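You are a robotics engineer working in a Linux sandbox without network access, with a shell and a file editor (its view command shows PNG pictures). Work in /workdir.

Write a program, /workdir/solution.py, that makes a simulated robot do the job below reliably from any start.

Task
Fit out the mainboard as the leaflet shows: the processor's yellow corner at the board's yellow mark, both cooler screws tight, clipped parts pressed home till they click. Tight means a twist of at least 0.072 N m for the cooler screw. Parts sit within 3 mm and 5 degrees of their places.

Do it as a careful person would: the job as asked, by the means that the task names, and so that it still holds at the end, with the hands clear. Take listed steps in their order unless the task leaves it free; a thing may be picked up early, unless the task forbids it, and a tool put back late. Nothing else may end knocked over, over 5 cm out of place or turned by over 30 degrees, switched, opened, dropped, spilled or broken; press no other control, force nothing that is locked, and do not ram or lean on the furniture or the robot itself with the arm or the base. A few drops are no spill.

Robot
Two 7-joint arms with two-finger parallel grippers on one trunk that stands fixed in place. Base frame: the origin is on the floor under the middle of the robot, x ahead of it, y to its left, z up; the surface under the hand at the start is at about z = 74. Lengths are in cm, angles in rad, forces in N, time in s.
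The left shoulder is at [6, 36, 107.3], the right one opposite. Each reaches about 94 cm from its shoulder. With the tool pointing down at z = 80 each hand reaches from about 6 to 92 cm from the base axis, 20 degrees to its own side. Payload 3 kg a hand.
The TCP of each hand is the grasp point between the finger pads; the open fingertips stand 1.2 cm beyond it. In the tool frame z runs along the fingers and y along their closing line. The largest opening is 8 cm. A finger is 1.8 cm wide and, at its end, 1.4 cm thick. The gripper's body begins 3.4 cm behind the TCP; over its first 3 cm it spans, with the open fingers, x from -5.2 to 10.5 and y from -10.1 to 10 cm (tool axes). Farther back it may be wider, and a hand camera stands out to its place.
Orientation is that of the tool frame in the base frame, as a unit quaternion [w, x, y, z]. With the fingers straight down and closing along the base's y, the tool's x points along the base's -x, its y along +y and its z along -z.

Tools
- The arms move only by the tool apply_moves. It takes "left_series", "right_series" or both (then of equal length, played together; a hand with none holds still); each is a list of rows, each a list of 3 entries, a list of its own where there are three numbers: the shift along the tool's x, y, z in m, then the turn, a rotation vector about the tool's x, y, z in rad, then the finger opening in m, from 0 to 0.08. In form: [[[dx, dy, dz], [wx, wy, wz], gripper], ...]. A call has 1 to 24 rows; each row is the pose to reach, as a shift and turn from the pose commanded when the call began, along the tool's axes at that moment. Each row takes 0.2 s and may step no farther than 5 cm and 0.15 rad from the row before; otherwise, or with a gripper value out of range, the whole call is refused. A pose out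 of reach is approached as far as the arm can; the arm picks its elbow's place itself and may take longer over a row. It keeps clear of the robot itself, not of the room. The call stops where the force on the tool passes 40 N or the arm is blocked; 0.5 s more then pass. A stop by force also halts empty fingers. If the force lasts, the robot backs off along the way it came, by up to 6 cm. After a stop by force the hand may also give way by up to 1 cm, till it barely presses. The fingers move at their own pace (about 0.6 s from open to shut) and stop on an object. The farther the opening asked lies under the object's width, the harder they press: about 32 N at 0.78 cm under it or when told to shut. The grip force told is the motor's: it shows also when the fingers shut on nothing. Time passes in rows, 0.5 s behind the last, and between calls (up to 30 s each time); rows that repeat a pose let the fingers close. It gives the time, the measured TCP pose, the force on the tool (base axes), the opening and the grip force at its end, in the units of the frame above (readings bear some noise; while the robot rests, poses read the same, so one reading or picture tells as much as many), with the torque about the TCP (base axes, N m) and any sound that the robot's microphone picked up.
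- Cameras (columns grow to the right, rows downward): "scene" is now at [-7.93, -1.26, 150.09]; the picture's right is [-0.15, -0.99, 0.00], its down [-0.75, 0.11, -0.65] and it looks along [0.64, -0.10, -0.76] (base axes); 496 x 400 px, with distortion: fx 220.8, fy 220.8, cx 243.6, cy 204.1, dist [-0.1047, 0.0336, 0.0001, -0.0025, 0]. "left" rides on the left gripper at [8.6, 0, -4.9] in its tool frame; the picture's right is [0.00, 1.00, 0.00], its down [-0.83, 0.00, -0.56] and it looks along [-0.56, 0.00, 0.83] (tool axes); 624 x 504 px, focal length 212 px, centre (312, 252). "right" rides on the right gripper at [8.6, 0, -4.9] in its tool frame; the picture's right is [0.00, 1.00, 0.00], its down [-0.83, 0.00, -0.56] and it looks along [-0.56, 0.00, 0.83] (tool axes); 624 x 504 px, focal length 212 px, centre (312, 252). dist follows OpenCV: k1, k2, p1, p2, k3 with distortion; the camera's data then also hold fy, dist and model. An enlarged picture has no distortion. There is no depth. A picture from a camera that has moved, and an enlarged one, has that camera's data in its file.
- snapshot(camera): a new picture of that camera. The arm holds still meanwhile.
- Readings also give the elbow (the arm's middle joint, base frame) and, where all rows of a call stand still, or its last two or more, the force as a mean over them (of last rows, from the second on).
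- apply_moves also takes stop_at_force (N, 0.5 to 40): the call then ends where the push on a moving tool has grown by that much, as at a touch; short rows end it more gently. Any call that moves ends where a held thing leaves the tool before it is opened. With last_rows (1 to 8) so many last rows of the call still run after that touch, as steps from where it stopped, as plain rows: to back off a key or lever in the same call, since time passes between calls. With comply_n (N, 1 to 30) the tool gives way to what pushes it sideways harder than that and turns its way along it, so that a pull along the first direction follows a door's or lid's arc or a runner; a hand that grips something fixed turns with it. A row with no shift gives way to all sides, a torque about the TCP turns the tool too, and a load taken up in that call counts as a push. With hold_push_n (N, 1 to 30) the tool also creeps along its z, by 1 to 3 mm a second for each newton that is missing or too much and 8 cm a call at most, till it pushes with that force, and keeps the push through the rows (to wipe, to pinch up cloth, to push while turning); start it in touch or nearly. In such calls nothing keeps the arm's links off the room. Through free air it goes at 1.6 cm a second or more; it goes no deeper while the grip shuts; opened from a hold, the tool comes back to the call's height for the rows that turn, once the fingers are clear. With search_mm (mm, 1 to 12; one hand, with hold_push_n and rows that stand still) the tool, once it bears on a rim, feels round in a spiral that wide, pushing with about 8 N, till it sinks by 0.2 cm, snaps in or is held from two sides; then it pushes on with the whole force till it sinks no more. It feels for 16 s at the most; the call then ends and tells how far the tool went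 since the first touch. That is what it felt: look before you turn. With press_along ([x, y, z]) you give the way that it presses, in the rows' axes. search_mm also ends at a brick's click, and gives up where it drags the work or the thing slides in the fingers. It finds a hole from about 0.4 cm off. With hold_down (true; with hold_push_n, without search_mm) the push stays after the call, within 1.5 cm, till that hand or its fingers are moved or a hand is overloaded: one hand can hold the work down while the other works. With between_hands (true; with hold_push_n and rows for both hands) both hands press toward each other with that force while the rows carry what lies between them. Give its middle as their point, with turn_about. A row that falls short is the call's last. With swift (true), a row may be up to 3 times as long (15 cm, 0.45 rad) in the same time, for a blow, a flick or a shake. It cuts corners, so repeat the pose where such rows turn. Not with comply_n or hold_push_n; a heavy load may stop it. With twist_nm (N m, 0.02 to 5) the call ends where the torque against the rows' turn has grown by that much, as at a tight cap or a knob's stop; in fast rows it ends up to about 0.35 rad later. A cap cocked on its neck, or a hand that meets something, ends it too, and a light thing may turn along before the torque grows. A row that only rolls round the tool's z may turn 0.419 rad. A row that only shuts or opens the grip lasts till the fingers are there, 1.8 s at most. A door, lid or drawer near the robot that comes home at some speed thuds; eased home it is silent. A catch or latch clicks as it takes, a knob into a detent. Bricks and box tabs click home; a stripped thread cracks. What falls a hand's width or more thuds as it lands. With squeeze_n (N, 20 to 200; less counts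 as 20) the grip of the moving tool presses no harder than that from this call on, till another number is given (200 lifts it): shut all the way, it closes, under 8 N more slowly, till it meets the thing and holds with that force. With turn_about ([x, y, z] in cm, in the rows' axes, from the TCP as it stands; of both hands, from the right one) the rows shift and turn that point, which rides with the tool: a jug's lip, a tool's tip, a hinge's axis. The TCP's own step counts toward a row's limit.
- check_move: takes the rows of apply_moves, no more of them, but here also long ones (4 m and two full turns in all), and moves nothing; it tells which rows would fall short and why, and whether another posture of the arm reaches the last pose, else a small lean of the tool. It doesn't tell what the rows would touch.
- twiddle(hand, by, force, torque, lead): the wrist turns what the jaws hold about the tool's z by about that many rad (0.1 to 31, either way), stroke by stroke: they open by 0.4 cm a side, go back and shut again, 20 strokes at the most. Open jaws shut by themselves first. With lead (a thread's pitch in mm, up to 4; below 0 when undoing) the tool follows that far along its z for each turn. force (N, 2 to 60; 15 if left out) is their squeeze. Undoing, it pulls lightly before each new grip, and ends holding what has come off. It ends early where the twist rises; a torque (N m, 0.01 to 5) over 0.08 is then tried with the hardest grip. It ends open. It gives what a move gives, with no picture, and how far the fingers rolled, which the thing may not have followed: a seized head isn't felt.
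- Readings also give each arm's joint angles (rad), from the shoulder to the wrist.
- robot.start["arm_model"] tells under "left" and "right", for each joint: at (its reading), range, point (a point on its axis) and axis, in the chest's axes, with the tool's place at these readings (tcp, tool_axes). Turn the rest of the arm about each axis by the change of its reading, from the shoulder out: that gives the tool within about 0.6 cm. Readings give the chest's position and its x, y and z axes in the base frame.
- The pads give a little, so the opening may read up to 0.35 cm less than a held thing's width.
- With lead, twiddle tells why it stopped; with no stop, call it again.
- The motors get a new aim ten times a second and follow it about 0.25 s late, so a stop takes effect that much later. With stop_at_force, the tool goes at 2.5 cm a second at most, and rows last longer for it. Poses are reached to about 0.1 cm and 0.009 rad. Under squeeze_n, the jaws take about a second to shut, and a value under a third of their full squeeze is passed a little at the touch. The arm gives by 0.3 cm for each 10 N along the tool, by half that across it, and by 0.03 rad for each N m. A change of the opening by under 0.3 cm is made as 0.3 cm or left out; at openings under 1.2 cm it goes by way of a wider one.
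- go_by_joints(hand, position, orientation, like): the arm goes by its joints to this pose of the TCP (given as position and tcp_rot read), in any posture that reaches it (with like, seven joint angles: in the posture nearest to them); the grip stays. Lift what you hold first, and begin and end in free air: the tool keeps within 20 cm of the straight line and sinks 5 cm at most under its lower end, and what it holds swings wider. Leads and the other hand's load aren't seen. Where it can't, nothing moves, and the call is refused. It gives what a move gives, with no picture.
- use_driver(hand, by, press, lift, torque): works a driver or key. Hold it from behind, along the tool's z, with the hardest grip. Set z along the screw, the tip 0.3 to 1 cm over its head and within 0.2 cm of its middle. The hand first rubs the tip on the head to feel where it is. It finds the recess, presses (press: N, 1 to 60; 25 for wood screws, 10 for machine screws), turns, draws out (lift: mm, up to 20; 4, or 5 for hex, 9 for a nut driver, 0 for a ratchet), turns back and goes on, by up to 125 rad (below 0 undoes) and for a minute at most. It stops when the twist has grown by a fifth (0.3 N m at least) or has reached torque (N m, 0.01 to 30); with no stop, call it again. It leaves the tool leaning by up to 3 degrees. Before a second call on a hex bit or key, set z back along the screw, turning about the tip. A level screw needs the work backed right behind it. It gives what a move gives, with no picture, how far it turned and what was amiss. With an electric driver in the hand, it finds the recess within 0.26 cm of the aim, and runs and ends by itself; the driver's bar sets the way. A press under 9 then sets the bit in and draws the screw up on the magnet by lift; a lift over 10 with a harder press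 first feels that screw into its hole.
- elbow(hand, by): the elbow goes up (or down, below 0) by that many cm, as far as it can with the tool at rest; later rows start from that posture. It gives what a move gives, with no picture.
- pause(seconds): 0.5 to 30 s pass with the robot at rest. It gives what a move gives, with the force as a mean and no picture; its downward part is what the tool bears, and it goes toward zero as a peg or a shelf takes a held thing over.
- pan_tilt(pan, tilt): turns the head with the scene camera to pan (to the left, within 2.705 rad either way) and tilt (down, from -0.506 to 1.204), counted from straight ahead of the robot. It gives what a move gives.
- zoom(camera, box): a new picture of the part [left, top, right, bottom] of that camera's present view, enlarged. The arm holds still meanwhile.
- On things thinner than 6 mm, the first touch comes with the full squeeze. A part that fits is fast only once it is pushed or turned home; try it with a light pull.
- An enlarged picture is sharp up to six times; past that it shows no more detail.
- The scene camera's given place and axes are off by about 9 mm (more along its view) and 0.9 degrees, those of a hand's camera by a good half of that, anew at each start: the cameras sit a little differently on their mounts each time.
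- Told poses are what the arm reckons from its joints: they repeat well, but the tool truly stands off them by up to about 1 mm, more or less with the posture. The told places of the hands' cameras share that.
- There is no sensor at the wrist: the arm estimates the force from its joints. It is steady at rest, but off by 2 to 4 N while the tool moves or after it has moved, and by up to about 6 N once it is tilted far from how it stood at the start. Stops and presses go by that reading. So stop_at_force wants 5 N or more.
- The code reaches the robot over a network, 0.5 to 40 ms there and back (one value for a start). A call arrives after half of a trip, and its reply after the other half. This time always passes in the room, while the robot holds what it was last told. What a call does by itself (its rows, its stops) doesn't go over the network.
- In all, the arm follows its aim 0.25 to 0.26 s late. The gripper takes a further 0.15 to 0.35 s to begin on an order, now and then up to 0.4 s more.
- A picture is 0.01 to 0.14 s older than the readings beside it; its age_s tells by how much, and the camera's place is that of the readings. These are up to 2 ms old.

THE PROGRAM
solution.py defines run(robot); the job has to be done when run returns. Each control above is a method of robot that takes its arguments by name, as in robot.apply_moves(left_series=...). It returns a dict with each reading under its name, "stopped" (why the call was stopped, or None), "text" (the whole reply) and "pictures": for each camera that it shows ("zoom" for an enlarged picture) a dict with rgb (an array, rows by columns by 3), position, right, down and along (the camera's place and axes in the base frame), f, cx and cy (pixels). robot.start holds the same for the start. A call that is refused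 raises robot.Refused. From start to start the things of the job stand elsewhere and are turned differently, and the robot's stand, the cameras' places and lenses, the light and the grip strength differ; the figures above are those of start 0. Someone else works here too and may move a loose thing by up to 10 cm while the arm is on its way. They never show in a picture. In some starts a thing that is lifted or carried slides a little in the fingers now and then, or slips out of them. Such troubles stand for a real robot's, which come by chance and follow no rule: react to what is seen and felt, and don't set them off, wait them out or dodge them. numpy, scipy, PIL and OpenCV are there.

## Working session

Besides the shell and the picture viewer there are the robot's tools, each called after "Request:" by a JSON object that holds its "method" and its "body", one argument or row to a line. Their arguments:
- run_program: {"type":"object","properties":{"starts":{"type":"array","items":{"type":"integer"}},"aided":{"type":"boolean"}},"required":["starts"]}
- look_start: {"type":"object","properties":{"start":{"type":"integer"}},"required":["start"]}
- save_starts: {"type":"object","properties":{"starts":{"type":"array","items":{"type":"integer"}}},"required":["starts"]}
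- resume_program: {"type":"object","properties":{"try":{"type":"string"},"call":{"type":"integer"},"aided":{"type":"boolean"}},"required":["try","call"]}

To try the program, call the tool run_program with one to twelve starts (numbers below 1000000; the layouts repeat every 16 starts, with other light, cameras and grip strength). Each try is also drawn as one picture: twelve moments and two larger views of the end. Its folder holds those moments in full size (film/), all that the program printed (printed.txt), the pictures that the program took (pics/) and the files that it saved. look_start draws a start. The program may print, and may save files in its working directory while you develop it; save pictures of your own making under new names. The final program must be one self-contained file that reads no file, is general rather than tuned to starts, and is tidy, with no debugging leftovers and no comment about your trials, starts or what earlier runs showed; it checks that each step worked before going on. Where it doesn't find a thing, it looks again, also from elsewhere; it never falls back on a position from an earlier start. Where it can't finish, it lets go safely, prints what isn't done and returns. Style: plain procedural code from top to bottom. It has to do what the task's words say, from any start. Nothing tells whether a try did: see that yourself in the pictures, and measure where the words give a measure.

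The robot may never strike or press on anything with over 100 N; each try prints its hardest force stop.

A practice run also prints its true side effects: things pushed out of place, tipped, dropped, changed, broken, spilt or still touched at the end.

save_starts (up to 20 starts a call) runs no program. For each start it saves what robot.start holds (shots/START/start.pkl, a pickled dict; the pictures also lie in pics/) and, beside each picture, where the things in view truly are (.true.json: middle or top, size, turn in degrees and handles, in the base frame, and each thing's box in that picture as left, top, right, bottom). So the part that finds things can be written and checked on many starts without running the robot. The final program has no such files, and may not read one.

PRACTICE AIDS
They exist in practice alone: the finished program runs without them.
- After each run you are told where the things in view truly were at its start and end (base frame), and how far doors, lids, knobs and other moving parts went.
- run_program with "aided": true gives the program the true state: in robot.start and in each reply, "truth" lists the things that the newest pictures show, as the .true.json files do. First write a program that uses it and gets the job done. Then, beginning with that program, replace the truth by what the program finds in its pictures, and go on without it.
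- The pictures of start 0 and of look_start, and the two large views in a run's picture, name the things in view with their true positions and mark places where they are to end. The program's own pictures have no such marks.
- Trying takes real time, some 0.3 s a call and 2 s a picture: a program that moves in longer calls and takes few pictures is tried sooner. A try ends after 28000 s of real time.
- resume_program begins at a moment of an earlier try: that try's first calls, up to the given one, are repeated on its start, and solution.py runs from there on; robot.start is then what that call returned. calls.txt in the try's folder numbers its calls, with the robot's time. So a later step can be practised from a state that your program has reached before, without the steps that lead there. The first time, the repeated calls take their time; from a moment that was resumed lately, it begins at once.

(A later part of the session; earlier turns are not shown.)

```bash
cd /workdir; cat src/g_plan.py src/h_hold.py
```

```text
# ---------------------------------------------------------------- planning

def from_above(cost, yaw, span, x, y, tips, top):
    """Grasps (cost, pose, width) with the fingertips at the height tips, upright and leaning."""
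    result = []
    for lean in np.radians([0, -12, 12, -24, 24, -36, 36, -48, 48]):
        depth = top - tips
        corner = (1.2 * np.sin(lean) - 0.9 * np.cos(lean) * np.sign(lean)) * max(1 - depth / 1.8, 0)
        corner *= min(1, 0.9 * abs(np.tan(lean)) / depth)  # a shallow grasp is made with the pad's lower corner
        pose = shift(-corner, 0, tips + 1.2 * np.cos(lean) + 0.9 * abs(np.sin(lean))) @ spin([0, -lean, 0]) @ DOWN
        result.append((cost + 8 * lean ** 2 + abs(lean), flat(x, y, 0, yaw) @ pose, span))
    return result


def seen_from(frame, grasps):
    return [(cost, frame @ pose, span) for cost, pose, span in grasps]


def part(seat, ways, entry, home, grasps, clips=True, rolls=(0,), play=0.8):
    """A part: its seat on the board, in how many ways it fits there, how far above the seat it may first
    meet something, under which height it has found its way in, and how it can be held.

    The open fingers may come rolled about the part's x by some degrees; shutting them turns it square.
    """
    grasps = [(cost + abs(roll) / 9, pose @ turn("z", flip), span, span + play + abs(roll) / 18,
               shift(*pose[:3, 3]) @ turn("x", roll) @ shift(*-pose[:3, 3]) @ pose @ turn("z", flip))
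              for cost, pose, span in grasps for flip in (0, 180) for roll in rolls if span * abs(roll) < 75]
    kind = SimpleNamespace(seats=np.array([flat(*seat, 360 * k / ways) for k in range(ways)]), entry=entry,
                           home=home, clips=clips)
    kind.costs, kind.grasps, kind.spans, kind.openings, kind.reaches = map(np.array, zip(*grasps))
    kind.square = (np.abs(kind.grasps - kind.reaches) < 1e-6).all((1, 2))
    return kind


def hold_of(kind, k, turned=np.eye(4)):
    """A part's grasp: the tool's pose with shut and with open fingers, and their width in both."""
    return SimpleNamespace(grasp=turned @ kind.grasps[k], reach=turned @ kind.reaches[k], span=kind.spans[k],
                           opening=kind.openings[k])


SCREW_LYING = inverse(POSTURES["screw"][0]) @ shift(z=TABLE)
SCREW_GRASPS = (
    [(abs(lean) / 15 + 0.3 * abs(x), shift(z=1.17) @ turn("y", lean) @ shift(x, 0, 0.95) @ DOWN, 0.9)
     for lean in (0, -10, 10, -20, 20) for x in (0, -0.45, 0.45) if x * lean <= 0]
    + [(0, SCREW_LYING @ shift(-0.22, 0, 1.28) @ DOWN, 0.45)]
    + seen_from(SCREW_LYING, from_above(1, 0, 0.9, 1.13, 0, 0.08, 0.8)))
VIDEO_GRASPS = (
    [grasp for x in (0.3, -1.3) for grasp in from_above(abs(x), 0, 2.01, x, -0.925, 4.1, 6.33)]
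    + [grasp for x, bottom in ((7.4, 0.54), (-3.1, 0)) for grasp in seen_from(
        turn("x", -90), from_above(0, 0, 6.33 - bottom, x, -(6.33 + bottom) / 2, -1.1, 0.9))]
    + seen_from(turn("x", 90), from_above(0, 0, 5.28, 7.4, 3.46, 0.4, 1.93)))
MEMORY_GRASPS = from_above(0, 90, 0.62, 0, 0, 1.9, 3.45)
PARTS = {  # in the leaflet's order
    "processor": part((-1.4, 4, 0.3), 1, 0.3, 0.13, from_above(0, 0, 3.15, 0, 0, 0.2, 0.44)
                      + from_above(0.3, 90, 3.15, 0, 0, 0.2, 0.44), clips=False, play=0.4),
    "frame": part((-1.4, 4, 0), 4, 0.75, 0.18, from_above(0, 0, 5.78, 0, 0, 0.2, 0.7)
                  + from_above(0, 90, 5.78, 0, 0, 0.2, 0.7), clips=False),
    "low sink": part((-1.4, 8.8, 0.14), 2, 0.75, 0.4, from_above(0, 0, 1.6, 0, 0, 0.75, 1.5)
                     + from_above(3, 90, 4.8, 0, 0, 0.8, 1.5)),
    "tall sink": part((-8.6, 4.4, 0.14), 2, 0.75, 0.4, from_above(0, 0, 4.6, 0, 0, 1.0, 2.2)
                      + from_above(1, 90, 2.2, 0, 0, 0.7, 2.2)),
    "drive sink": part((-3.6, -1.4, 0.14), 2, 0.75, 0.4, from_above(0, 0, 2.2, 0, 0, 0.64, 1)
                       + from_above(3, 90, 6, 0, 0, 0.45, 1)),
    "chipset sink": part((8, -6.8, 0.14), 2, 0.75, 0.4, from_above(0, 0, 3.6, 0, 0, 0.25, 1.2)
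                         + from_above(0.5, 0, 3.6, 0, 0, 0.66, 1.2) + from_above(3, 90, 2.6, 0, 0, 0.45, 1.2)),
    "cooler": part((-1.4, 4, 0.74), 2, 0.95, 0.25, from_above(0, 0, 5.8, 0, 0, 1.3, 3)
                   + from_above(2, 90, 5.8, 0, 0, 1.4, 3), clips=False),
    "screw 1": part((3.3, 4, 0.82), 48, 0.55, 0.25, SCREW_GRASPS, clips=False),
    "screw 2": part((-6.1, 4, 0.82), 48, 0.55, 0.25, SCREW_GRASPS, clips=False),
    "fan": part((-1.4, 4, 3.74), 4, 0.6, 0.35, from_above(0, 0, 6, 0, 0, 0.25, 1.5)
                + from_above(0, 90, 6, 0, 0, 0.25, 1.5)),
    "memory 1": part((6.6, 2.8, 0.19), 1, 0.6, 0.37, MEMORY_GRASPS),
    "memory 2": part((9, 2.8, 0.19), 1, 0.6, 0.37, MEMORY_GRASPS),
    "network card": part((-6.35, -8.8, 0.15), 1, 0.6, 0.37, from_above(0, 0, 0.76, 0.3, -0.3, 3.2, 5)),
    "video card": part((-3.2, -4.4, 0.15), 1, 0.6, 0.37, VIDEO_GRASPS, rolls=(0, -11, 11, -20, 20, -28, 28)),
}
DRIVER = part((0, 0, 0), 1, 7, 0.5, from_above(0, 90, 4.2, 0, 0, 18.2, 21.7) + from_above(1, 0, 4.2, 0, 0, 18.2, 21.7),
              play=1.6)


def hand_gaps(poses, openings, others, floor=TABLE):
    """The least gap to the others of the hand at each pose with each opening, and on its way in."""
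    least = np.zeros(len(poses))
    for opening in np.unique(openings):
        these = openings == opening
        least[these] = np.minimum(*(gaps(poses[these] @ shift(z=-back), hand_boxes(opening), others, floor)
                                    for back in (0, 1.5)))
    return least


def strain(hand, poses, openings, others, rise=3.5, slack=0.0):
    """How awkward each pose is for the hand, which also has to rise from it; infinite where it cannot.

    With slack, the hand may seem to overlap the others by that much.
    """
    costs = np.full(len(poses), np.inf)
    gap = hand_gaps(poses, openings, others) + slack
    fine = np.flatnonzero(gap > 0.03)
    if len(fine):
        angles, room = postures(hand, poses[fine])
        room = np.minimum(room, postures(hand, raised(poses[fine], rise))[1])
        gap = np.minimum.reduce([gap[fine], arm_gaps(hand, angles) + 0.5,
                                 hand_gaps(raised(poses[fine], 1.5), openings[fine], others) + slack])
        costs[fine] = np.where(np.minimum(room, gap) > 0.03, 0.12 / room.clip(0.03) + 0.1 / gap.clip(0.03), np.inf)
    return costs


def easiest(hand, places, grasps, openings, others, rise=3.5):
    """For each grasp, the least strain with the thing at one of the places, and that place."""
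    poses = (np.asarray(places)[:, None] @ grasps).reshape(-1, 4, 4)
    table = strain(hand, poses, np.tile(openings, len(places)), others, rise).reshape(len(places), -1)
    return table.min(0), np.asarray(places)[table.argmin(0)]


def grasp_costs(name, kind):
    """The costs of the grasps; infinite where the gripper's body would touch the thing."""
    poses, halves = hand_boxes(8)
    return np.where(gaps(kind.grasps, (poses[6:], halves[6:]), model_of(name).boxes, -np.inf) > 0.15, kind.costs, np.inf)


def seat_costs(name, hand):
    """The cost of each grasp for seating the part with this hand."""
    kind = PARTS[name]
    return grasp_costs(name, kind) + easiest(hand, S.things["board"] @ kind.seats, kind.grasps, kind.spans + 0.4,
                                             obstacles(name))[0]


def meeting(name, giver, given, taken):
    """A low pose of the part in free air where the one hand can hold it so and the other take it so; or None."""
    down, across = unit(given[:3, 2] + taken[:3, 2]), unit(taken[:3, 2] - given[:3, 2]) * side_of(giver)
    level = np.eye(4)
    level[:3, :3] = np.cross(down, across), across, -down
    level = level @ shift(*-(given[:3, 3] + taken[:3, 3]) / 2)
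    poses = np.array([flat(x, y, z, yaw) @ turn("y", lean) @ level for x in (42, 52, 62) for y in (-24, -12, 0, 12, 24)
                      for z in (79, 83, 88, 94) for yaw in (0, -30, 30) for lean in (0, -20)])
    others = obstacles(name)
    costs = np.where(gaps(poses, model_of(name).boxes, others) > 2, (poses @ given)[:, 2, 3] / 10, np.inf)
    costs += 1.0 * (np.abs(apply(inverse(S.things["board"]), (poses @ given)[:, :3, 3])[:, :2]) < 15).all(1)
    for hand, grasp in ((giver, given), (other_hand(giver), taken)):
        fine = np.flatnonzero(np.isfinite(costs) & (gaps(poses @ grasp, hand_boxes(8), others) > 1.5))
        if not len(fine):
            return None
        angles, room = postures(hand, poses[fine] @ grasp)
        room = np.minimum(room, postures(hand, poses[fine] @ grasp @ shift(z=-7))[1])
        more = np.full(len(poses), np.inf)
        more[fine] = np.where((room > 0.2) & (arm_gaps(hand, angles) > 1), 0.5 / room.clip(0.2), np.inf)
        costs += more
    return poses[costs.argmin()] if np.isfinite(costs.min()) else None


def plan_handover(name, giver, given, span, costs):
    """How the other hand, whose grasps have these costs, takes the part: (cost, hold, meeting pose)."""
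    kind = PARTS[name]
    gap = hand_gaps(kind.grasps, kind.openings, placed(hand_boxes(span + 0.5), given), -np.inf)
    costs = np.where((gap > 0.05) & kind.square, costs + 0.1 / gap.clip(0.05), np.inf)
    for k in np.argsort(costs)[:min(3, np.isfinite(costs).sum())]:
        pose = meeting(name, giver, given, kind.grasps[k])
        if pose is not None:
            return costs[k], hold_of(kind, k), pose
    return None


def free_spots(name):
    """Poses at which the thing could lie on the bare table, the handiest first."""
    model = model_of(name)
    places = [shift(x, y) for x in np.arange(S.table_edge + model.radius + 3, 70, 3) for y in range(-48, 49, 3)]
    room = (shift(z=TABLE + 2)[None], np.array([[model.radius + 2.5] * 2 + [1]]))
    places = [place for place, gap in zip(places, gaps(places, room, obstacles(name))) if gap > 0]
    places.sort(key=lambda place: max(np.linalg.norm(place[:3, 3] + [0, 0, 107] - shoulder(hand)) for hand in HANDS))
    chosen = []
    for place in places:
        if len(chosen) < 4 and all(np.linalg.norm(place - other) > 7 for other in chosen):
            chosen.append(place)
    lying = ON_TABLE.get(name.rstrip(" 12"), [shift(z=TABLE)])
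    return [place @ turn("z", yaw) @ shift(*-apply(pose, model.middle)[:2]) @ pose
            for place in chosen for yaw in range(0, 360, 45) for pose in lying]


def plan_pick(name, shifted):
    """How to pick the part up: the hand, the hold, and whether the part is only to be laid nearer.

    That is done where there is no other way, or, unless the part was shifted before, only an awkward one.
    """
    kind, pose = PARTS[name], S.things[name]
    standing = name in SCREWS and pose[2, 2] > 0.9
    starts = [pose @ turn("z", yaw) for yaw in (range(0, 360, 30) if standing else [0])]
    seating, picks = {hand: seat_costs(name, hand) for hand in HANDS}, []
    for hand in HANDS:
        costs, places = easiest(hand, starts, kind.reaches, kind.openings, obstacles(name))
        costs += grasp_costs(name, kind)
        picks += [(costs[k], hand, k, inverse(pose) @ places[k]) for k in np.flatnonzero(np.isfinite(costs))]
    picks.sort(key=lambda pick: pick[0])
    ways = [(cost + seating[hand][k] - kind.costs[k], hand, hold_of(kind, k, turned), False)
            for cost, hand, k, turned in picks]
    if min([way[0] for way in ways], default=0) == np.inf:
        for cost, hand, k, turned in picks[:24]:
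            over = plan_handover(name, hand, kind.grasps[k], kind.spans[k], seating[other_hand(hand)])
            if over:
                ways.append((cost + over[0] - 3, hand, hold_of(kind, k, turned), False))
                break
    if min([way[0] for way in ways], default=0) > (1e9 if shifted else 6):
        spots = free_spots(name)
        for cost, hand, k, turned in picks[:8] if spots else []:
            if np.isfinite(easiest(hand, spots, kind.grasps[[k]], kind.spans[[k]] + 0.6, obstacles(name))[0][0]):
                ways.append((0, hand, hold_of(kind, k, turned), True))
                break
    best = min(ways, key=lambda way: way[0], default=(np.inf,))
    print("plan", name, len(picks), [round(float(w[0]), 1) for w in sorted(ways, key=lambda w: w[0])[:3]],  #dbg
          best[0] < np.inf and (best[1], six(best[2].reach @ DOWN), float(best[2].opening), best[3]))  #dbg
    if best[0] == np.inf:
        raise Trouble(f"no hand can take the {name}")
    return best[1:]


def plan_driver():
    """How to pick the driver up so that it reaches both screws: the hand and the hold."""
    best, others = (np.inf,), obstacles("driver")
    for hand in HANDS:
        costs = grasp_costs("driver", DRIVER) + easiest(hand, [S.things["driver"]], DRIVER.grasps, DRIVER.openings,
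                                                        others, rise=8)[0]
        for name in SCREWS:
            heads = S.things["board"] @ PARTS[name].seats[::4] @ shift(z=1)
            costs += easiest(hand, heads, DRIVER.grasps, DRIVER.spans, others)[0]
        if costs.min() < best[0]:
            best = costs.min(), hand, hold_of(DRIVER, costs.argmin())
    print("plan driver", best[:2], best[0] < np.inf and six(best[2].grasp @ DOWN))  #dbg
    if best[0] == np.inf:
        raise Trouble("no hand can bring the driver to the screws")
    return best[1:]


# ---------------------------------------------------------------- holding

IN_PADS = np.array([1, 0, 1, 0, 1, 0])  # how a thing can slide between the fingers, in the tool's axes


def held_pose(hand):
    return tool(hand) @ S.held[hand][1]


def goal_for(hand, pose):
    """The tool's pose that puts the held thing at this pose."""
    return pose @ inverse(S.held[hand][1])


def held_fit(name, view, before):
    """Fits a held thing to a picture: where it was, where it may have sagged to, else wherever it fits."""
    pivot, spread = view.tool @ shift(z=0.6), np.array([0.1, 0.1, 0.1, 0.02, 0.03, 0.02])
    best = refine(name, [view], before, before, spread, pivot)
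    sag = unit(-view.tool[2, :3] * IN_PADS[:3])
    reach = 0.2 * model_of(name).radius + 0.2
    near = [shift(*depth * sag) for depth in (0.13, 0.26, 0.4)]
    far = [nudge(slide) for slide in S.random.uniform(-1, 1, (120, 6)) * [0.6 * reach, 0, reach, 0, 0.12, 0]]
    for good, slides, gain, looser in ((0.93, near, 0.04, 1), (0.66, far, 0.17, 2)):
        if best[1] < good:
            starts = pivot @ np.array(slides) @ inverse(pivot) @ before
            fits = [refine(name, [view], start, start, spread * looser, pivot, reach=0.15 * looser) for start in starts]
            best = max([best] + [found for found in fits if found[1] > best[1] + gain], key=lambda found: found[1])
    return best


def in_hand(hand):
    """Measures how the held thing sits in the fingers; tells whether it was seen well."""
    name, grip = S.held[hand]
    model = model_of(name)
    view = photograph(hand, apply(held_pose(hand), model.middle), 1.1 * model.radius + 0.3)
    pose, match = held_fit(name, view, view.tool @ grip)
    keep("held", view, pose=pose, name=name)  #dbg
    print("in hand", name, six(inverse(view.tool) @ pose @ inverse(grip)), round(match, 2), width(hand))  #dbg
    if match > 0.7 * clear_match(name):
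        S.held[hand] = name, inverse(view.tool) @ pose
    return match > 0.7 * clear_match(name)


def stand_off(name, grasp):
    """How far the hand has to back off from this grasp for its fingertips to be clear of the thing."""
    backs = np.arange(1, 9, 0.25)
    clear = gaps([grasp @ shift(z=-back) for back in backs], hand_boxes(0), model_of(name).boxes, -np.inf) > 0.6
    return backs[clear.argmax()] if clear.any() else backs[-1]


def reach_in(hand, goal, back, force):
    """Moves the open fingers round a thing from back cm away; draws back if they meet something."""
    settle(hand, goal @ shift(z=0.3 - back), 0.07)
    for _ in range(2):
        if not move(hand, goal, 0.4, stop_at_force=force)["stopped"]:
            break
    print("reach in", six(inverse(goal) @ tool(hand)))  #dbg
    if apart(tool(hand), goal)[0] > 0.25:
        move(hand, goal @ shift(z=-back), 1)
        raise Trouble("the fingers met something")
    settle(hand, goal, 0.06)


def grip_shut(hand, span):
    """Shuts the fingers; tells whether they hold something of about this width."""
    set_fingers(hand, 0)
    if S.reading[hand + "_gripper_force"] < 10:
        stay(hand, 4)
    print("shut", width(hand), span, brief(S.reading, {hand + "_series": 0}))  #dbg
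    return max(span - 0.4, 0.15) < width(hand) < span + 0.16


def pick(hand, name, hold, rise=3.5):
    """Takes a thing up."""
    model, goal, back = model_of(name), S.things[name] @ hold.reach, stand_off(name, hold.reach)
    set_fingers(hand, hold.opening)
    travel(hand, goal @ shift(z=-back))
    view = photograph(hand, middle_of(name), 1.2 * model.radius + 0.3)
    freedom = LEVEL * [1, 1, 1, 1, 1, name not in SCREWS or S.things[name][2, 2] < 0.9]
    pose, match = fit(name, [view], S.things[name], min(0.15, 0.1 * model.radius), freedom)
    keep(name, view, pose=pose)  #dbg
    print("hover", name, six(inverse(S.things[name]) @ pose), round(match, 2), back)  #dbg
    if match < 0.8 * clear_match(name) or apart(pose @ hold.reach, goal)[0] > 0.6:
        raise Trouble(f"the {name} is no longer where it was")
    S.things[name], goal = pose, pose @ hold.reach
    reach_in(hand, goal, back, 8)
    if not grip_shut(hand, hold.span):
        set_fingers(hand, hold.opening)
        move(hand, goal @ shift(z=-back), 1)
        raise Trouble(f"the fingers did not get hold of the {name}")
    S.held[hand] = name, inverse(tool(hand)) @ goal @ inverse(hold.grasp)
    S.seats.pop(name, None)
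    if move(hand, raised(tool(hand), rise), 0.7)["stopped"]:
        raise Trouble(f"the {name} does not come free")


def release(hand, others):
    """Opens the fingers as far as the others leave room, and draws them back."""
    name, grip = S.held[hand]
    S.things[name], S.held[hand] = held_pose(hand), None
    openings = width(hand) + np.array([1.6, 1.2, 0.9, 0.65, 0.45])
    room = hand_gaps(np.tile(tool(hand), (5, 1, 1)), openings, others, -np.inf)
    set_fingers(hand, openings[np.argmax(room > min(0.25, room[-1] - 0.02))])
    move(hand, tool(hand) @ shift(z=-stand_off(name, inverse(grip))), 0.7)


def put_down(hand, places):
    """Sets the held thing down at the handiest of the places."""
    name, grip = S.held[hand]
    costs = strain(hand, np.array(places) @ inverse(grip), np.full(len(places), width(hand) + 0.6), obstacles(),
                   slack=0.2)
    if not np.isfinite(costs).any():
        raise Trouble(f"there is no place for the {name}")
    place = places[costs.argmin()]
    print("put down", name, show(place))  #dbg
    travel(hand, goal_for(hand, raised(place, 3)))
    in_hand(hand)
    settle(hand, goal_for(hand, raised(place, 2.6)), 0.08)
    move(hand, goal_for(hand, raised(place, -0.15)), 0.3, stop_at_force=6)
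    release(hand, obstacles())
    S.things[name] = place


def hand_over(giver):
    """Passes the held part to the other hand, in a grasp with which that one can seat it."""
    name, taker = S.held[giver][0], other_hand(giver)
    plan = plan_handover(name, giver, inverse(S.held[giver][1]), width(giver), seat_costs(name, taker))
    if not plan:
        raise Trouble(f"the {name} cannot be passed to the other hand")
    grasp, span, place = plan[1].grasp, plan[1].span, plan[2]
    model, back = model_of(name), stand_off(name, grasp)
    print("handover", show(place), six(grasp @ DOWN), span, back)  #dbg
    travel(giver, goal_for(giver, place))
    set_fingers(taker, span + 0.8)
    travel(taker, place @ grasp @ shift(z=-back - 4), alone=False)
    in_hand(giver)
    move(taker, held_pose(giver) @ grasp @ shift(z=-back - 0.4), 1.5, stop_at_force=8)
    before = held_pose(giver)
    view = photograph(taker, apply(before, model.middle), 1.1 * model.radius + 0.4)
    sight = np.linalg.qr((before[:3, 3] - camera(view)[:3, 3])[:, None], "complete")[0]
    pivot = shift(*(before @ grasp)[:3, 3])
    pivot[:3, :3] = sight * np.linalg.det(sight)
    pose, match = refine(name, [view], before, before, np.array([0.05, 0.2, 0.2, 0.015, 0.015, 0.015]), pivot,
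                         placed(hand_boxes(width(giver)), tool(giver)), 0.25)
    keep("taker", view, pose=pose, name=name)  #dbg
    print("taker sees", six(inverse(before @ grasp) @ pose @ grasp), round(match, 2))  #dbg
    checkpoint("meeting")  #dbg
    pose = pose if match > 0.7 * clear_match(name) else before
    reach_in(taker, pose @ grasp, back + 0.4, 6)
    if not grip_shut(taker, span):
        set_fingers(taker, span + 0.8)
        move(taker, pose @ grasp @ shift(z=-back - 4), 1)
        raise Trouble(f"the other hand did not get hold of the {name}")
    S.held[taker] = name, inverse(tool(taker)) @ pose
    release(giver, placed(hand_boxes(width(taker)), tool(taker)))
    move(giver, tool(giver) @ shift(z=-4), 2)
    check_hold(taker, False)
    in_hand(taker)
```

```bash
cd /workdir; cat src/i_fit.py src/j_screws.py src/k_run.py dev/hooks.py dev/build.py dev/e9.py dev/d.sh
```

```text
# ---------------------------------------------------------------- fitting a part

def sight_board(hand, point):
    """Measures the board's pose by the dots round a point on it. Tells whether they were seen."""
    board = S.things["board"]
    for target, half in ((0.8 * point * [1, 1, 0], 6), (0 * point, 11)):
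        view = photograph(hand, apply(board, target), half)
        match = match_dots(view, board, 0.3) or match_dots(view, board, 1.5)
        keep("dots", view)  #dbg
        print("dots", match and (six(inverse(board) @ match[0]), len(match[1])))  #dbg
        if match and len(match[1]) >= 10:
            put("board", levelled(match[0]))
            return True
    return False


def best_seat(hand):
    """The handiest way to seat the part as it is held; None if there is none."""
    name, grip = S.held[hand]
    seats = PARTS[name].seats
    costs = strain(hand, S.things["board"] @ seats @ inverse(grip), np.full(len(seats), width(hand) + 0.4),
                   obstacles(), slack=0.15)
    print("seat costs", costs.round(1))  #dbg
    return seats[costs.argmin()] if np.isfinite(costs).any() else None


def over_seat(hand, seat, height):
    return goal_for(hand, raised(S.things["board"] @ seat, height))


def off_seat(hand, seat):
    """The held thing's pose as seen from its seat."""
    return inverse(S.things["board"] @ seat) @ held_pose(hand)


def push_down(hand, force, count):
    way = S.aim[hand][:3, :3].T @ [0, 0, -1]
    return stay(hand, count, hold_push_n=force, press_along=way.tolist())


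def bring_over(hand, seat, height):
    """Brings the held thing above its seat and measures the board from there."""
    for _ in range(2):
        travel(hand, over_seat(hand, seat, height))
        if sight_board(hand, seat[:3, 3]):
            return
        park(hand)
        locate("board")


def find_way_in(hand, seat):
    """Lowers the held part till it has entered its seat; where it catches, tries again a little aside."""
    name = S.held[hand][0]
    kind = PARTS[name]
    for x, y in ((0, 0), (0, 0), (1, 0), (-1, 0), (0, 1), (0, -1), (1, 1), (-1, -1), (1, -1), (-1, 1)):
        grip, aim = S.held[hand][1], seat @ shift(0.09 * x, 0.09 * y)
        in_hand(hand)
        if apart(grip, S.held[hand][1])[1] > 3 and best_seat(hand) is None:
            raise Trouble(f"the {name} has turned in the fingers")
        settle(hand, over_seat(hand, aim, kind.entry + 0.3))
        print("over", six(off_seat(hand, seat)))  #dbg
        for _ in range(2):
            move(hand, over_seat(hand, aim, -0.1), 0.15, stop_at_force=6)
            print("lowered", six(off_seat(hand, seat)))  #dbg
            if off_seat(hand, seat)[2, 3] < kind.home:
                return
        move(hand, over_seat(hand, aim, kind.entry + 0.9), 0.5)
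        sight_board(hand, seat[:3, 3])
    raise Trouble(f"the {name} does not go into its seat")


def press_home(hand):
    """Pushes down ever harder till the clips snap; tells whether they did."""
    for force in (18, 25, 30, 35):
        if "snap" not in S.sounds:
            push_down(hand, force, 6)
            print("push", force, show(tool(hand)), brief(S.reading, {hand + "_series": 0}))  #dbg
    return "snap" in S.sounds


def seen_seated(hand, name, seat):
    """Whether a picture shows the part to sit in its seat."""
    model, pose = model_of(name), S.things["board"] @ seat
    view = photograph(hand, apply(pose, model.middle), 1.2 * model.radius + 0.3)
    spread = np.array([0.05, 0.05, 0.2, 0.03, 0.03, 0.01]) * np.repeat([1, 3 / model.radius], 3)
    found, match = refine(name, [view], pose, pose, spread, pose, obstacles(name))
    keep("after", view, pose=found, name=name)  #dbg
    print("after", six(inverse(pose) @ found), round(match, 2))  #dbg
    distance, angle = apart(pose, found)
    return match > 0.8 * clear_match(name) and distance < 0.25 and angle < (10 if name in SCREWS else 3)


def seat_part(hand, seat):
    """Puts the held part into its seat."""
    name = S.held[hand][0]
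    kind = PARTS[name]
    bring_over(hand, seat, kind.entry + 1.6)
    checkpoint("over " + name)  #dbg
    S.sounds = ""
    find_way_in(hand, seat)
    if kind.clips and not press_home(hand):
        raise Trouble(f"the {name} does not click home")
    if not kind.clips and name not in SCREWS:
        push_down(hand, 8, 4)
    print("seated", six(off_seat(hand, seat)))  #dbg
    release(hand, obstacles())
    put(name, S.things["board"] @ seat)
    move(hand, raised(tool(hand), 1.5))
    if not seen_seated(hand, name, seat) and not kind.clips:
        raise Trouble(f"the {name} does not sit right")
    S.seats[name] = seat


def let_go(hand):
    """Sets down what the hand holds: where it was taken, else on the bare table, else right below."""
    if not S.held[hand]:
        return
    name = S.held[hand][0]
    try:
        move(hand, raised(tool(hand), 2), 0.7)
        put_down(hand, free_spots(name) or [S.origin])
    except Trouble:
        if S.held[hand]:
            move(hand, raised(tool(hand), TABLE - tool(hand)[2, 3]), 0.5, stop_at_force=6)
            release(hand, obstacles())


def install(name):
    """Fetches a part and fits it, with new attempts after a mishap."""
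    shifted = False
    for _ in range(7):
        try:
            locate(name)
            hand, hold, aside = plan_pick(name, shifted)
            S.origin = S.things[name]
            pick(hand, name, hold)
            in_hand(hand)
            if aside:
                put_down(hand, free_spots(name))
                shifted = True
                continue
            if best_seat(hand) is None:
                checkpoint("picked " + name)  #dbg
                hand_over(hand)
                hand = other_hand(hand)
            seat = best_seat(hand)
            if seat is None:
                raise Trouble(f"the {name} cannot be seated as it is held")
            return seat_part(hand, seat)
        except Trouble as trouble:
            print("Trying again:", trouble)
            trouble_seen(trouble)  #dbg
            for hand in HANDS:
                let_go(hand)
    raise Trouble(f"the {name} could not be fitted")


# ---------------------------------------------------------------- the screws

def sight_tip(hand):
    """Measures where the held driver's tip is."""
    pose = held_pose(hand)
    view = photograph(hand, apply(pose, [0, 0, 6]), 4)
    found, match = refine("driver", [view], pose, pose, np.array([0.1, 0.1, 0.05, 0.01, 0.02, 0.01]), view.tool, reach=0.3)
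    keep("tip", view, pose=found, name="driver")  #dbg
    print("tip", six(inverse(pose) @ found), round(match, 2))  #dbg
    if match > 0.4:
        S.held[hand] = "driver", inverse(view.tool) @ found


def draw_out(hand, weight):
    """Takes the push and the twist off the bit, which else sticks in the screw's head."""
    move(hand, raised(S.aim[hand], 0.5))
    for _ in range(3):
        tip = shift(*held_pose(hand)[:3, 3])
        move(hand, tip @ turn("z", 1.5) @ inverse(tip) @ S.aim[hand])
        move(hand, raised(S.aim[hand], 0.3))
        print("draw", brief(S.reading, {hand + "_series": 0}))  #dbg
        if S.reading[hand + "_force"][2] > weight - 4.5:
            break
    move(hand, raised(S.aim[hand], 2), 0.5)


def tighten(hand, name):
    """Drives a screw in till the driver's clutch clicks."""
    heads = PARTS[name].seats @ shift(z=1.35)
    costs = strain(hand, S.things["board"] @ heads @ inverse(S.held[hand][1]), np.full(len(heads), width(hand)),
                   obstacles())
    head = heads[costs.argmin()]
    bring_over(hand, head, 4)
    for x, y in ((0, 0), (0, 0), (1, 0), (-1, 0), (0, 1), (0, -1)):
        aim = head @ shift(0.15 * x, 0.15 * y)
        sight_tip(hand)
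        settle(hand, over_seat(hand, aim, 0.5), 0.06)
        checkpoint("drive")  #dbg
        S.sounds, lowest, weight = "", np.inf, S.reading[hand + "_force"][2]
        for _ in range(6):
            push_down(hand, 12, 12)
            height = off_seat(hand, head)[2, 3]
            print("drive", six(off_seat(hand, head)), brief(S.reading, {hand + "_series": 0}))  #dbg
            if "click" in S.sounds or height > lowest - 0.03:
                break
            lowest = height
        draw_out(hand, weight)
        if "click" in S.sounds and height < -0.45:
            S.seats[name] = S.seats[name] @ shift(z=-0.5)
            return
        sight_board(hand, head[:3, 3])
    raise Trouble(f"the {name} does not get tight")


def return_driver(hand):
    place = S.origin
    travel(hand, goal_for(hand, raised(place, 8)))
    sight_tip(hand)
    settle(hand, goal_for(hand, raised(place, 6.9)), 0.08)
    move(hand, goal_for(hand, raised(place, -0.2)), 0.5, stop_at_force=7)
    print("driver back", six(inverse(place) @ held_pose(hand)))  #dbg
    release(hand, obstacles())
    S.things["driver"] = place


def tighten_screws():
    """Fetches the electric driver, tightens both screws and puts it back."""
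    locate("driver")
    hand, hold = plan_driver()
    S.origin = S.things["driver"]
    pick(hand, "driver", hold, rise=8)
    for name in SCREWS:
        tighten(hand, name)
    return_driver(hand)


# ---------------------------------------------------------------- the job

def run(robot):
    start_up(robot)
    prepare()
    for name in PARTS:
        install(name)
        checkpoint(name)  #dbg
        if name == SCREWS[-1]:
            tighten_screws()
            checkpoint("tight")  #dbg
    for hand in HANDS:
        park(hand)

# ---- dev hooks
import pickle as _pk, time as _tm, os as _os, glob as _gl, traceback as _tb
np.set_printoptions(precision=3, suppress=True, linewidth=170)
LOG = []
S.calls = 0
def dump(name='log.pkl'): _pk.dump(LOG, open(name, 'wb'))
def show(p): return '(%.2f %.2f %.2f y%.1f t%.1f)'%(*p[:3,3],heading(p),np.degrees(np.arccos(max(-1,min(1,p[2,2])))))
def six(p): return '[%.2f %.2f %.2f | %.1f %.1f %.1f]'%(*p[:3,3],*np.degrees(rotation_vector(p)))
def _plain(v): return SimpleNamespace(**{**vars(v),'maps':[]})
def keep(tag,v,**kw):
    LOG.append(dict(tag=tag,view=_plain(v),mount=dict(S.mount),balance=dict(S.balance),things=dict(S.things),held=dict(S.held),call=S.calls,table_edge=getattr(S,"table_edge",30),truth=getattr(S,"truth",None),**kw));return v
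def checkpoint(tag):
    d={k:v for k,v in vars(S).items() if k not in ('robot','models','reading')}
    if 'survey' in d: d['survey']=[_plain(v) for v in d['survey']] if tag in('stock','prepared') else []
    _pk.dump((tag,S.reading['time_s'],S.reading['left_position'],S.reading['right_position'],d),open('state_%s_%d.pkl'%(tag.replace(' ','_'),S.calls),'wb'));print('CHECKPOINT',tag,S.calls,S.reading['time_s'],'cpu %.0f'%_tm.process_time())
def restore(robot,path):
    tag,t,l,r,d=_pk.load(open(_gl.glob('/workdir/runs/'+path)[0],'rb'))
    S.sounds,S.seats,S.lost,S.tight,S.bumped='',{},{},[],False
    vars(S).update(d);S.robot=robot;S.reading=robot.start;S.models={}
    print('RESTORED',tag,t,robot.start['time_s'],l,robot.start['left_position'])
say=print
_dbg=open('debug.txt','w')
def print(*a,**k): say('%d:'%S.calls,*a,file=_dbg,flush=True)
def brief(r,args):
    h=[x for x in HANDS if x+'_series' in args or args.get('hand')==x]
    return ' '.join('%s f%s tq%s w%.2f g%.0f'%(x[0],r[x+'_force'],r[x+'_wrist_torque'],r[x+'_grip_width'],r[x+'_gripper_force']) for x in h).replace(', ',',')+' | '+'|'.join(l.replace('the force on the tool changed by as much as was asked; the commanded pose now lies on the row\'s line, as far along as the tool got','FORCE') for l in r['text'].split('\n') if not l.startswith(('left_','right_','chest','head pan','time_s','left joints','right joints')))
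class Enough(Exception): pass
S.troubles=0;MAX_TROUBLES=6
def trouble_seen(t):
    say(S.calls,t);S.troubles+=1
    if S.troubles>=MAX_TROUBLES: raise Enough
def guarded(f):
    def run(robot):
        try: f(robot)
        except Enough: say('enough')
        except Exception: say(S.calls,_tb.format_exc()[-500:]);print(_tb.format_exc())
        finally: dump()
    return run
run=guarded(run)
_TN={'board':'bare mainboard','processor':'processor','frame':'socket frame','cooler':'processor cooler','tall sink':'tall regulator heat sink','low sink':'low regulator heat sink','chipset sink':'chipset heat sink','drive sink':'drive heat sink','screw':'cooler screw','fan':'cooler fan','memory':'memory stick','video card':'video card','network card':'network card'}
_seen={};_call0=call
def call(name,**a):
    r=_call0(name,**a)
    T=r.get('truth')
    if T and name=='zoom':
        T=[t for t in (T['things'] if isinstance(T,dict) else T) if 'centre' in t]
        S.truth=T
        for h in HANDS:
            if S.held[h]:
                n,g=S.held[h];k=n.rstrip(' 12');p=tool(h)@g;m=apply(p,model_of(n).middle)
                c=[t for t in T if t['name']==_TN.get(k) or (k=='driver' and 'electric' in t['name'] and 'stand' not in t['name'])]
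                if c:
                    t=min(c,key=lambda t:np.linalg.norm(t['centre']-m))
                    print('TRUE held',n,'off(tool)',(tool(h)[:3,:3].T@(t['centre']-m)).round(2),'in tool',apply(inverse(tool(h)),t['centre']).round(2),'yaw',t['yaw'],'tilt',t['tilt'],'belief',show(p))
        hn=[_TN.get(x[0].rstrip(' 12')) for x in S.held.values() if x]
        for t in T:
            if t['name'] in hn: continue
            old=_seen.setdefault(t['name'],[]);c=np.array([*t['centre'],t['yaw']/10,t['tilt']/10])
            if old and min(abs(c-o).max() for o in old)>0.35 and (len(old)>1 or t['name'] not in('cooler screw','memory stick')): print('TRUE moved',t['name'],t['centre'],t['yaw'],t['tilt'],'first',old[0])
            if not old or min(abs(c-o).max() for o in old)>0.35: old.append(c)
    return r
import sys,glob
def source():
    s=''.join(open(f).read() for f in sorted(glob.glob('/workdir/src/*.py')))
    return s.replace('@DOTS@',open('/workdir/dev/dots.txt').read())
if __name__=='__main__':
    s=source()
    for a in sys.argv[1:]: s+=open(f'/workdir/dev/{a}.py').read()
    open('/workdir/solution.py','w').write(s)
    compile(s,'solution.py','exec')
@guarded
def run(robot):
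    global MAX_TROUBLES
    MAX_TROUBLES=2
    restore(robot,'029_start5/state_network*')
    B=S.things['board']
    for n in list(PARTS)[:-1]:
        if n in S.things: S.seats[n]=inverse(B)@S.things[n]
    install('video card')
#!/bin/bash
# d.sh run from to
awk -F: -v a=$2 -v b=$3 '$1+0>=a && $1+0<=b' /workdir/runs/$1*/debug.txt | grep -v -E "unwind|CHECKPOINT|apply_moves.*FORCE" | sed 's/ inf//g' | cut -c1-${4:-170}
```

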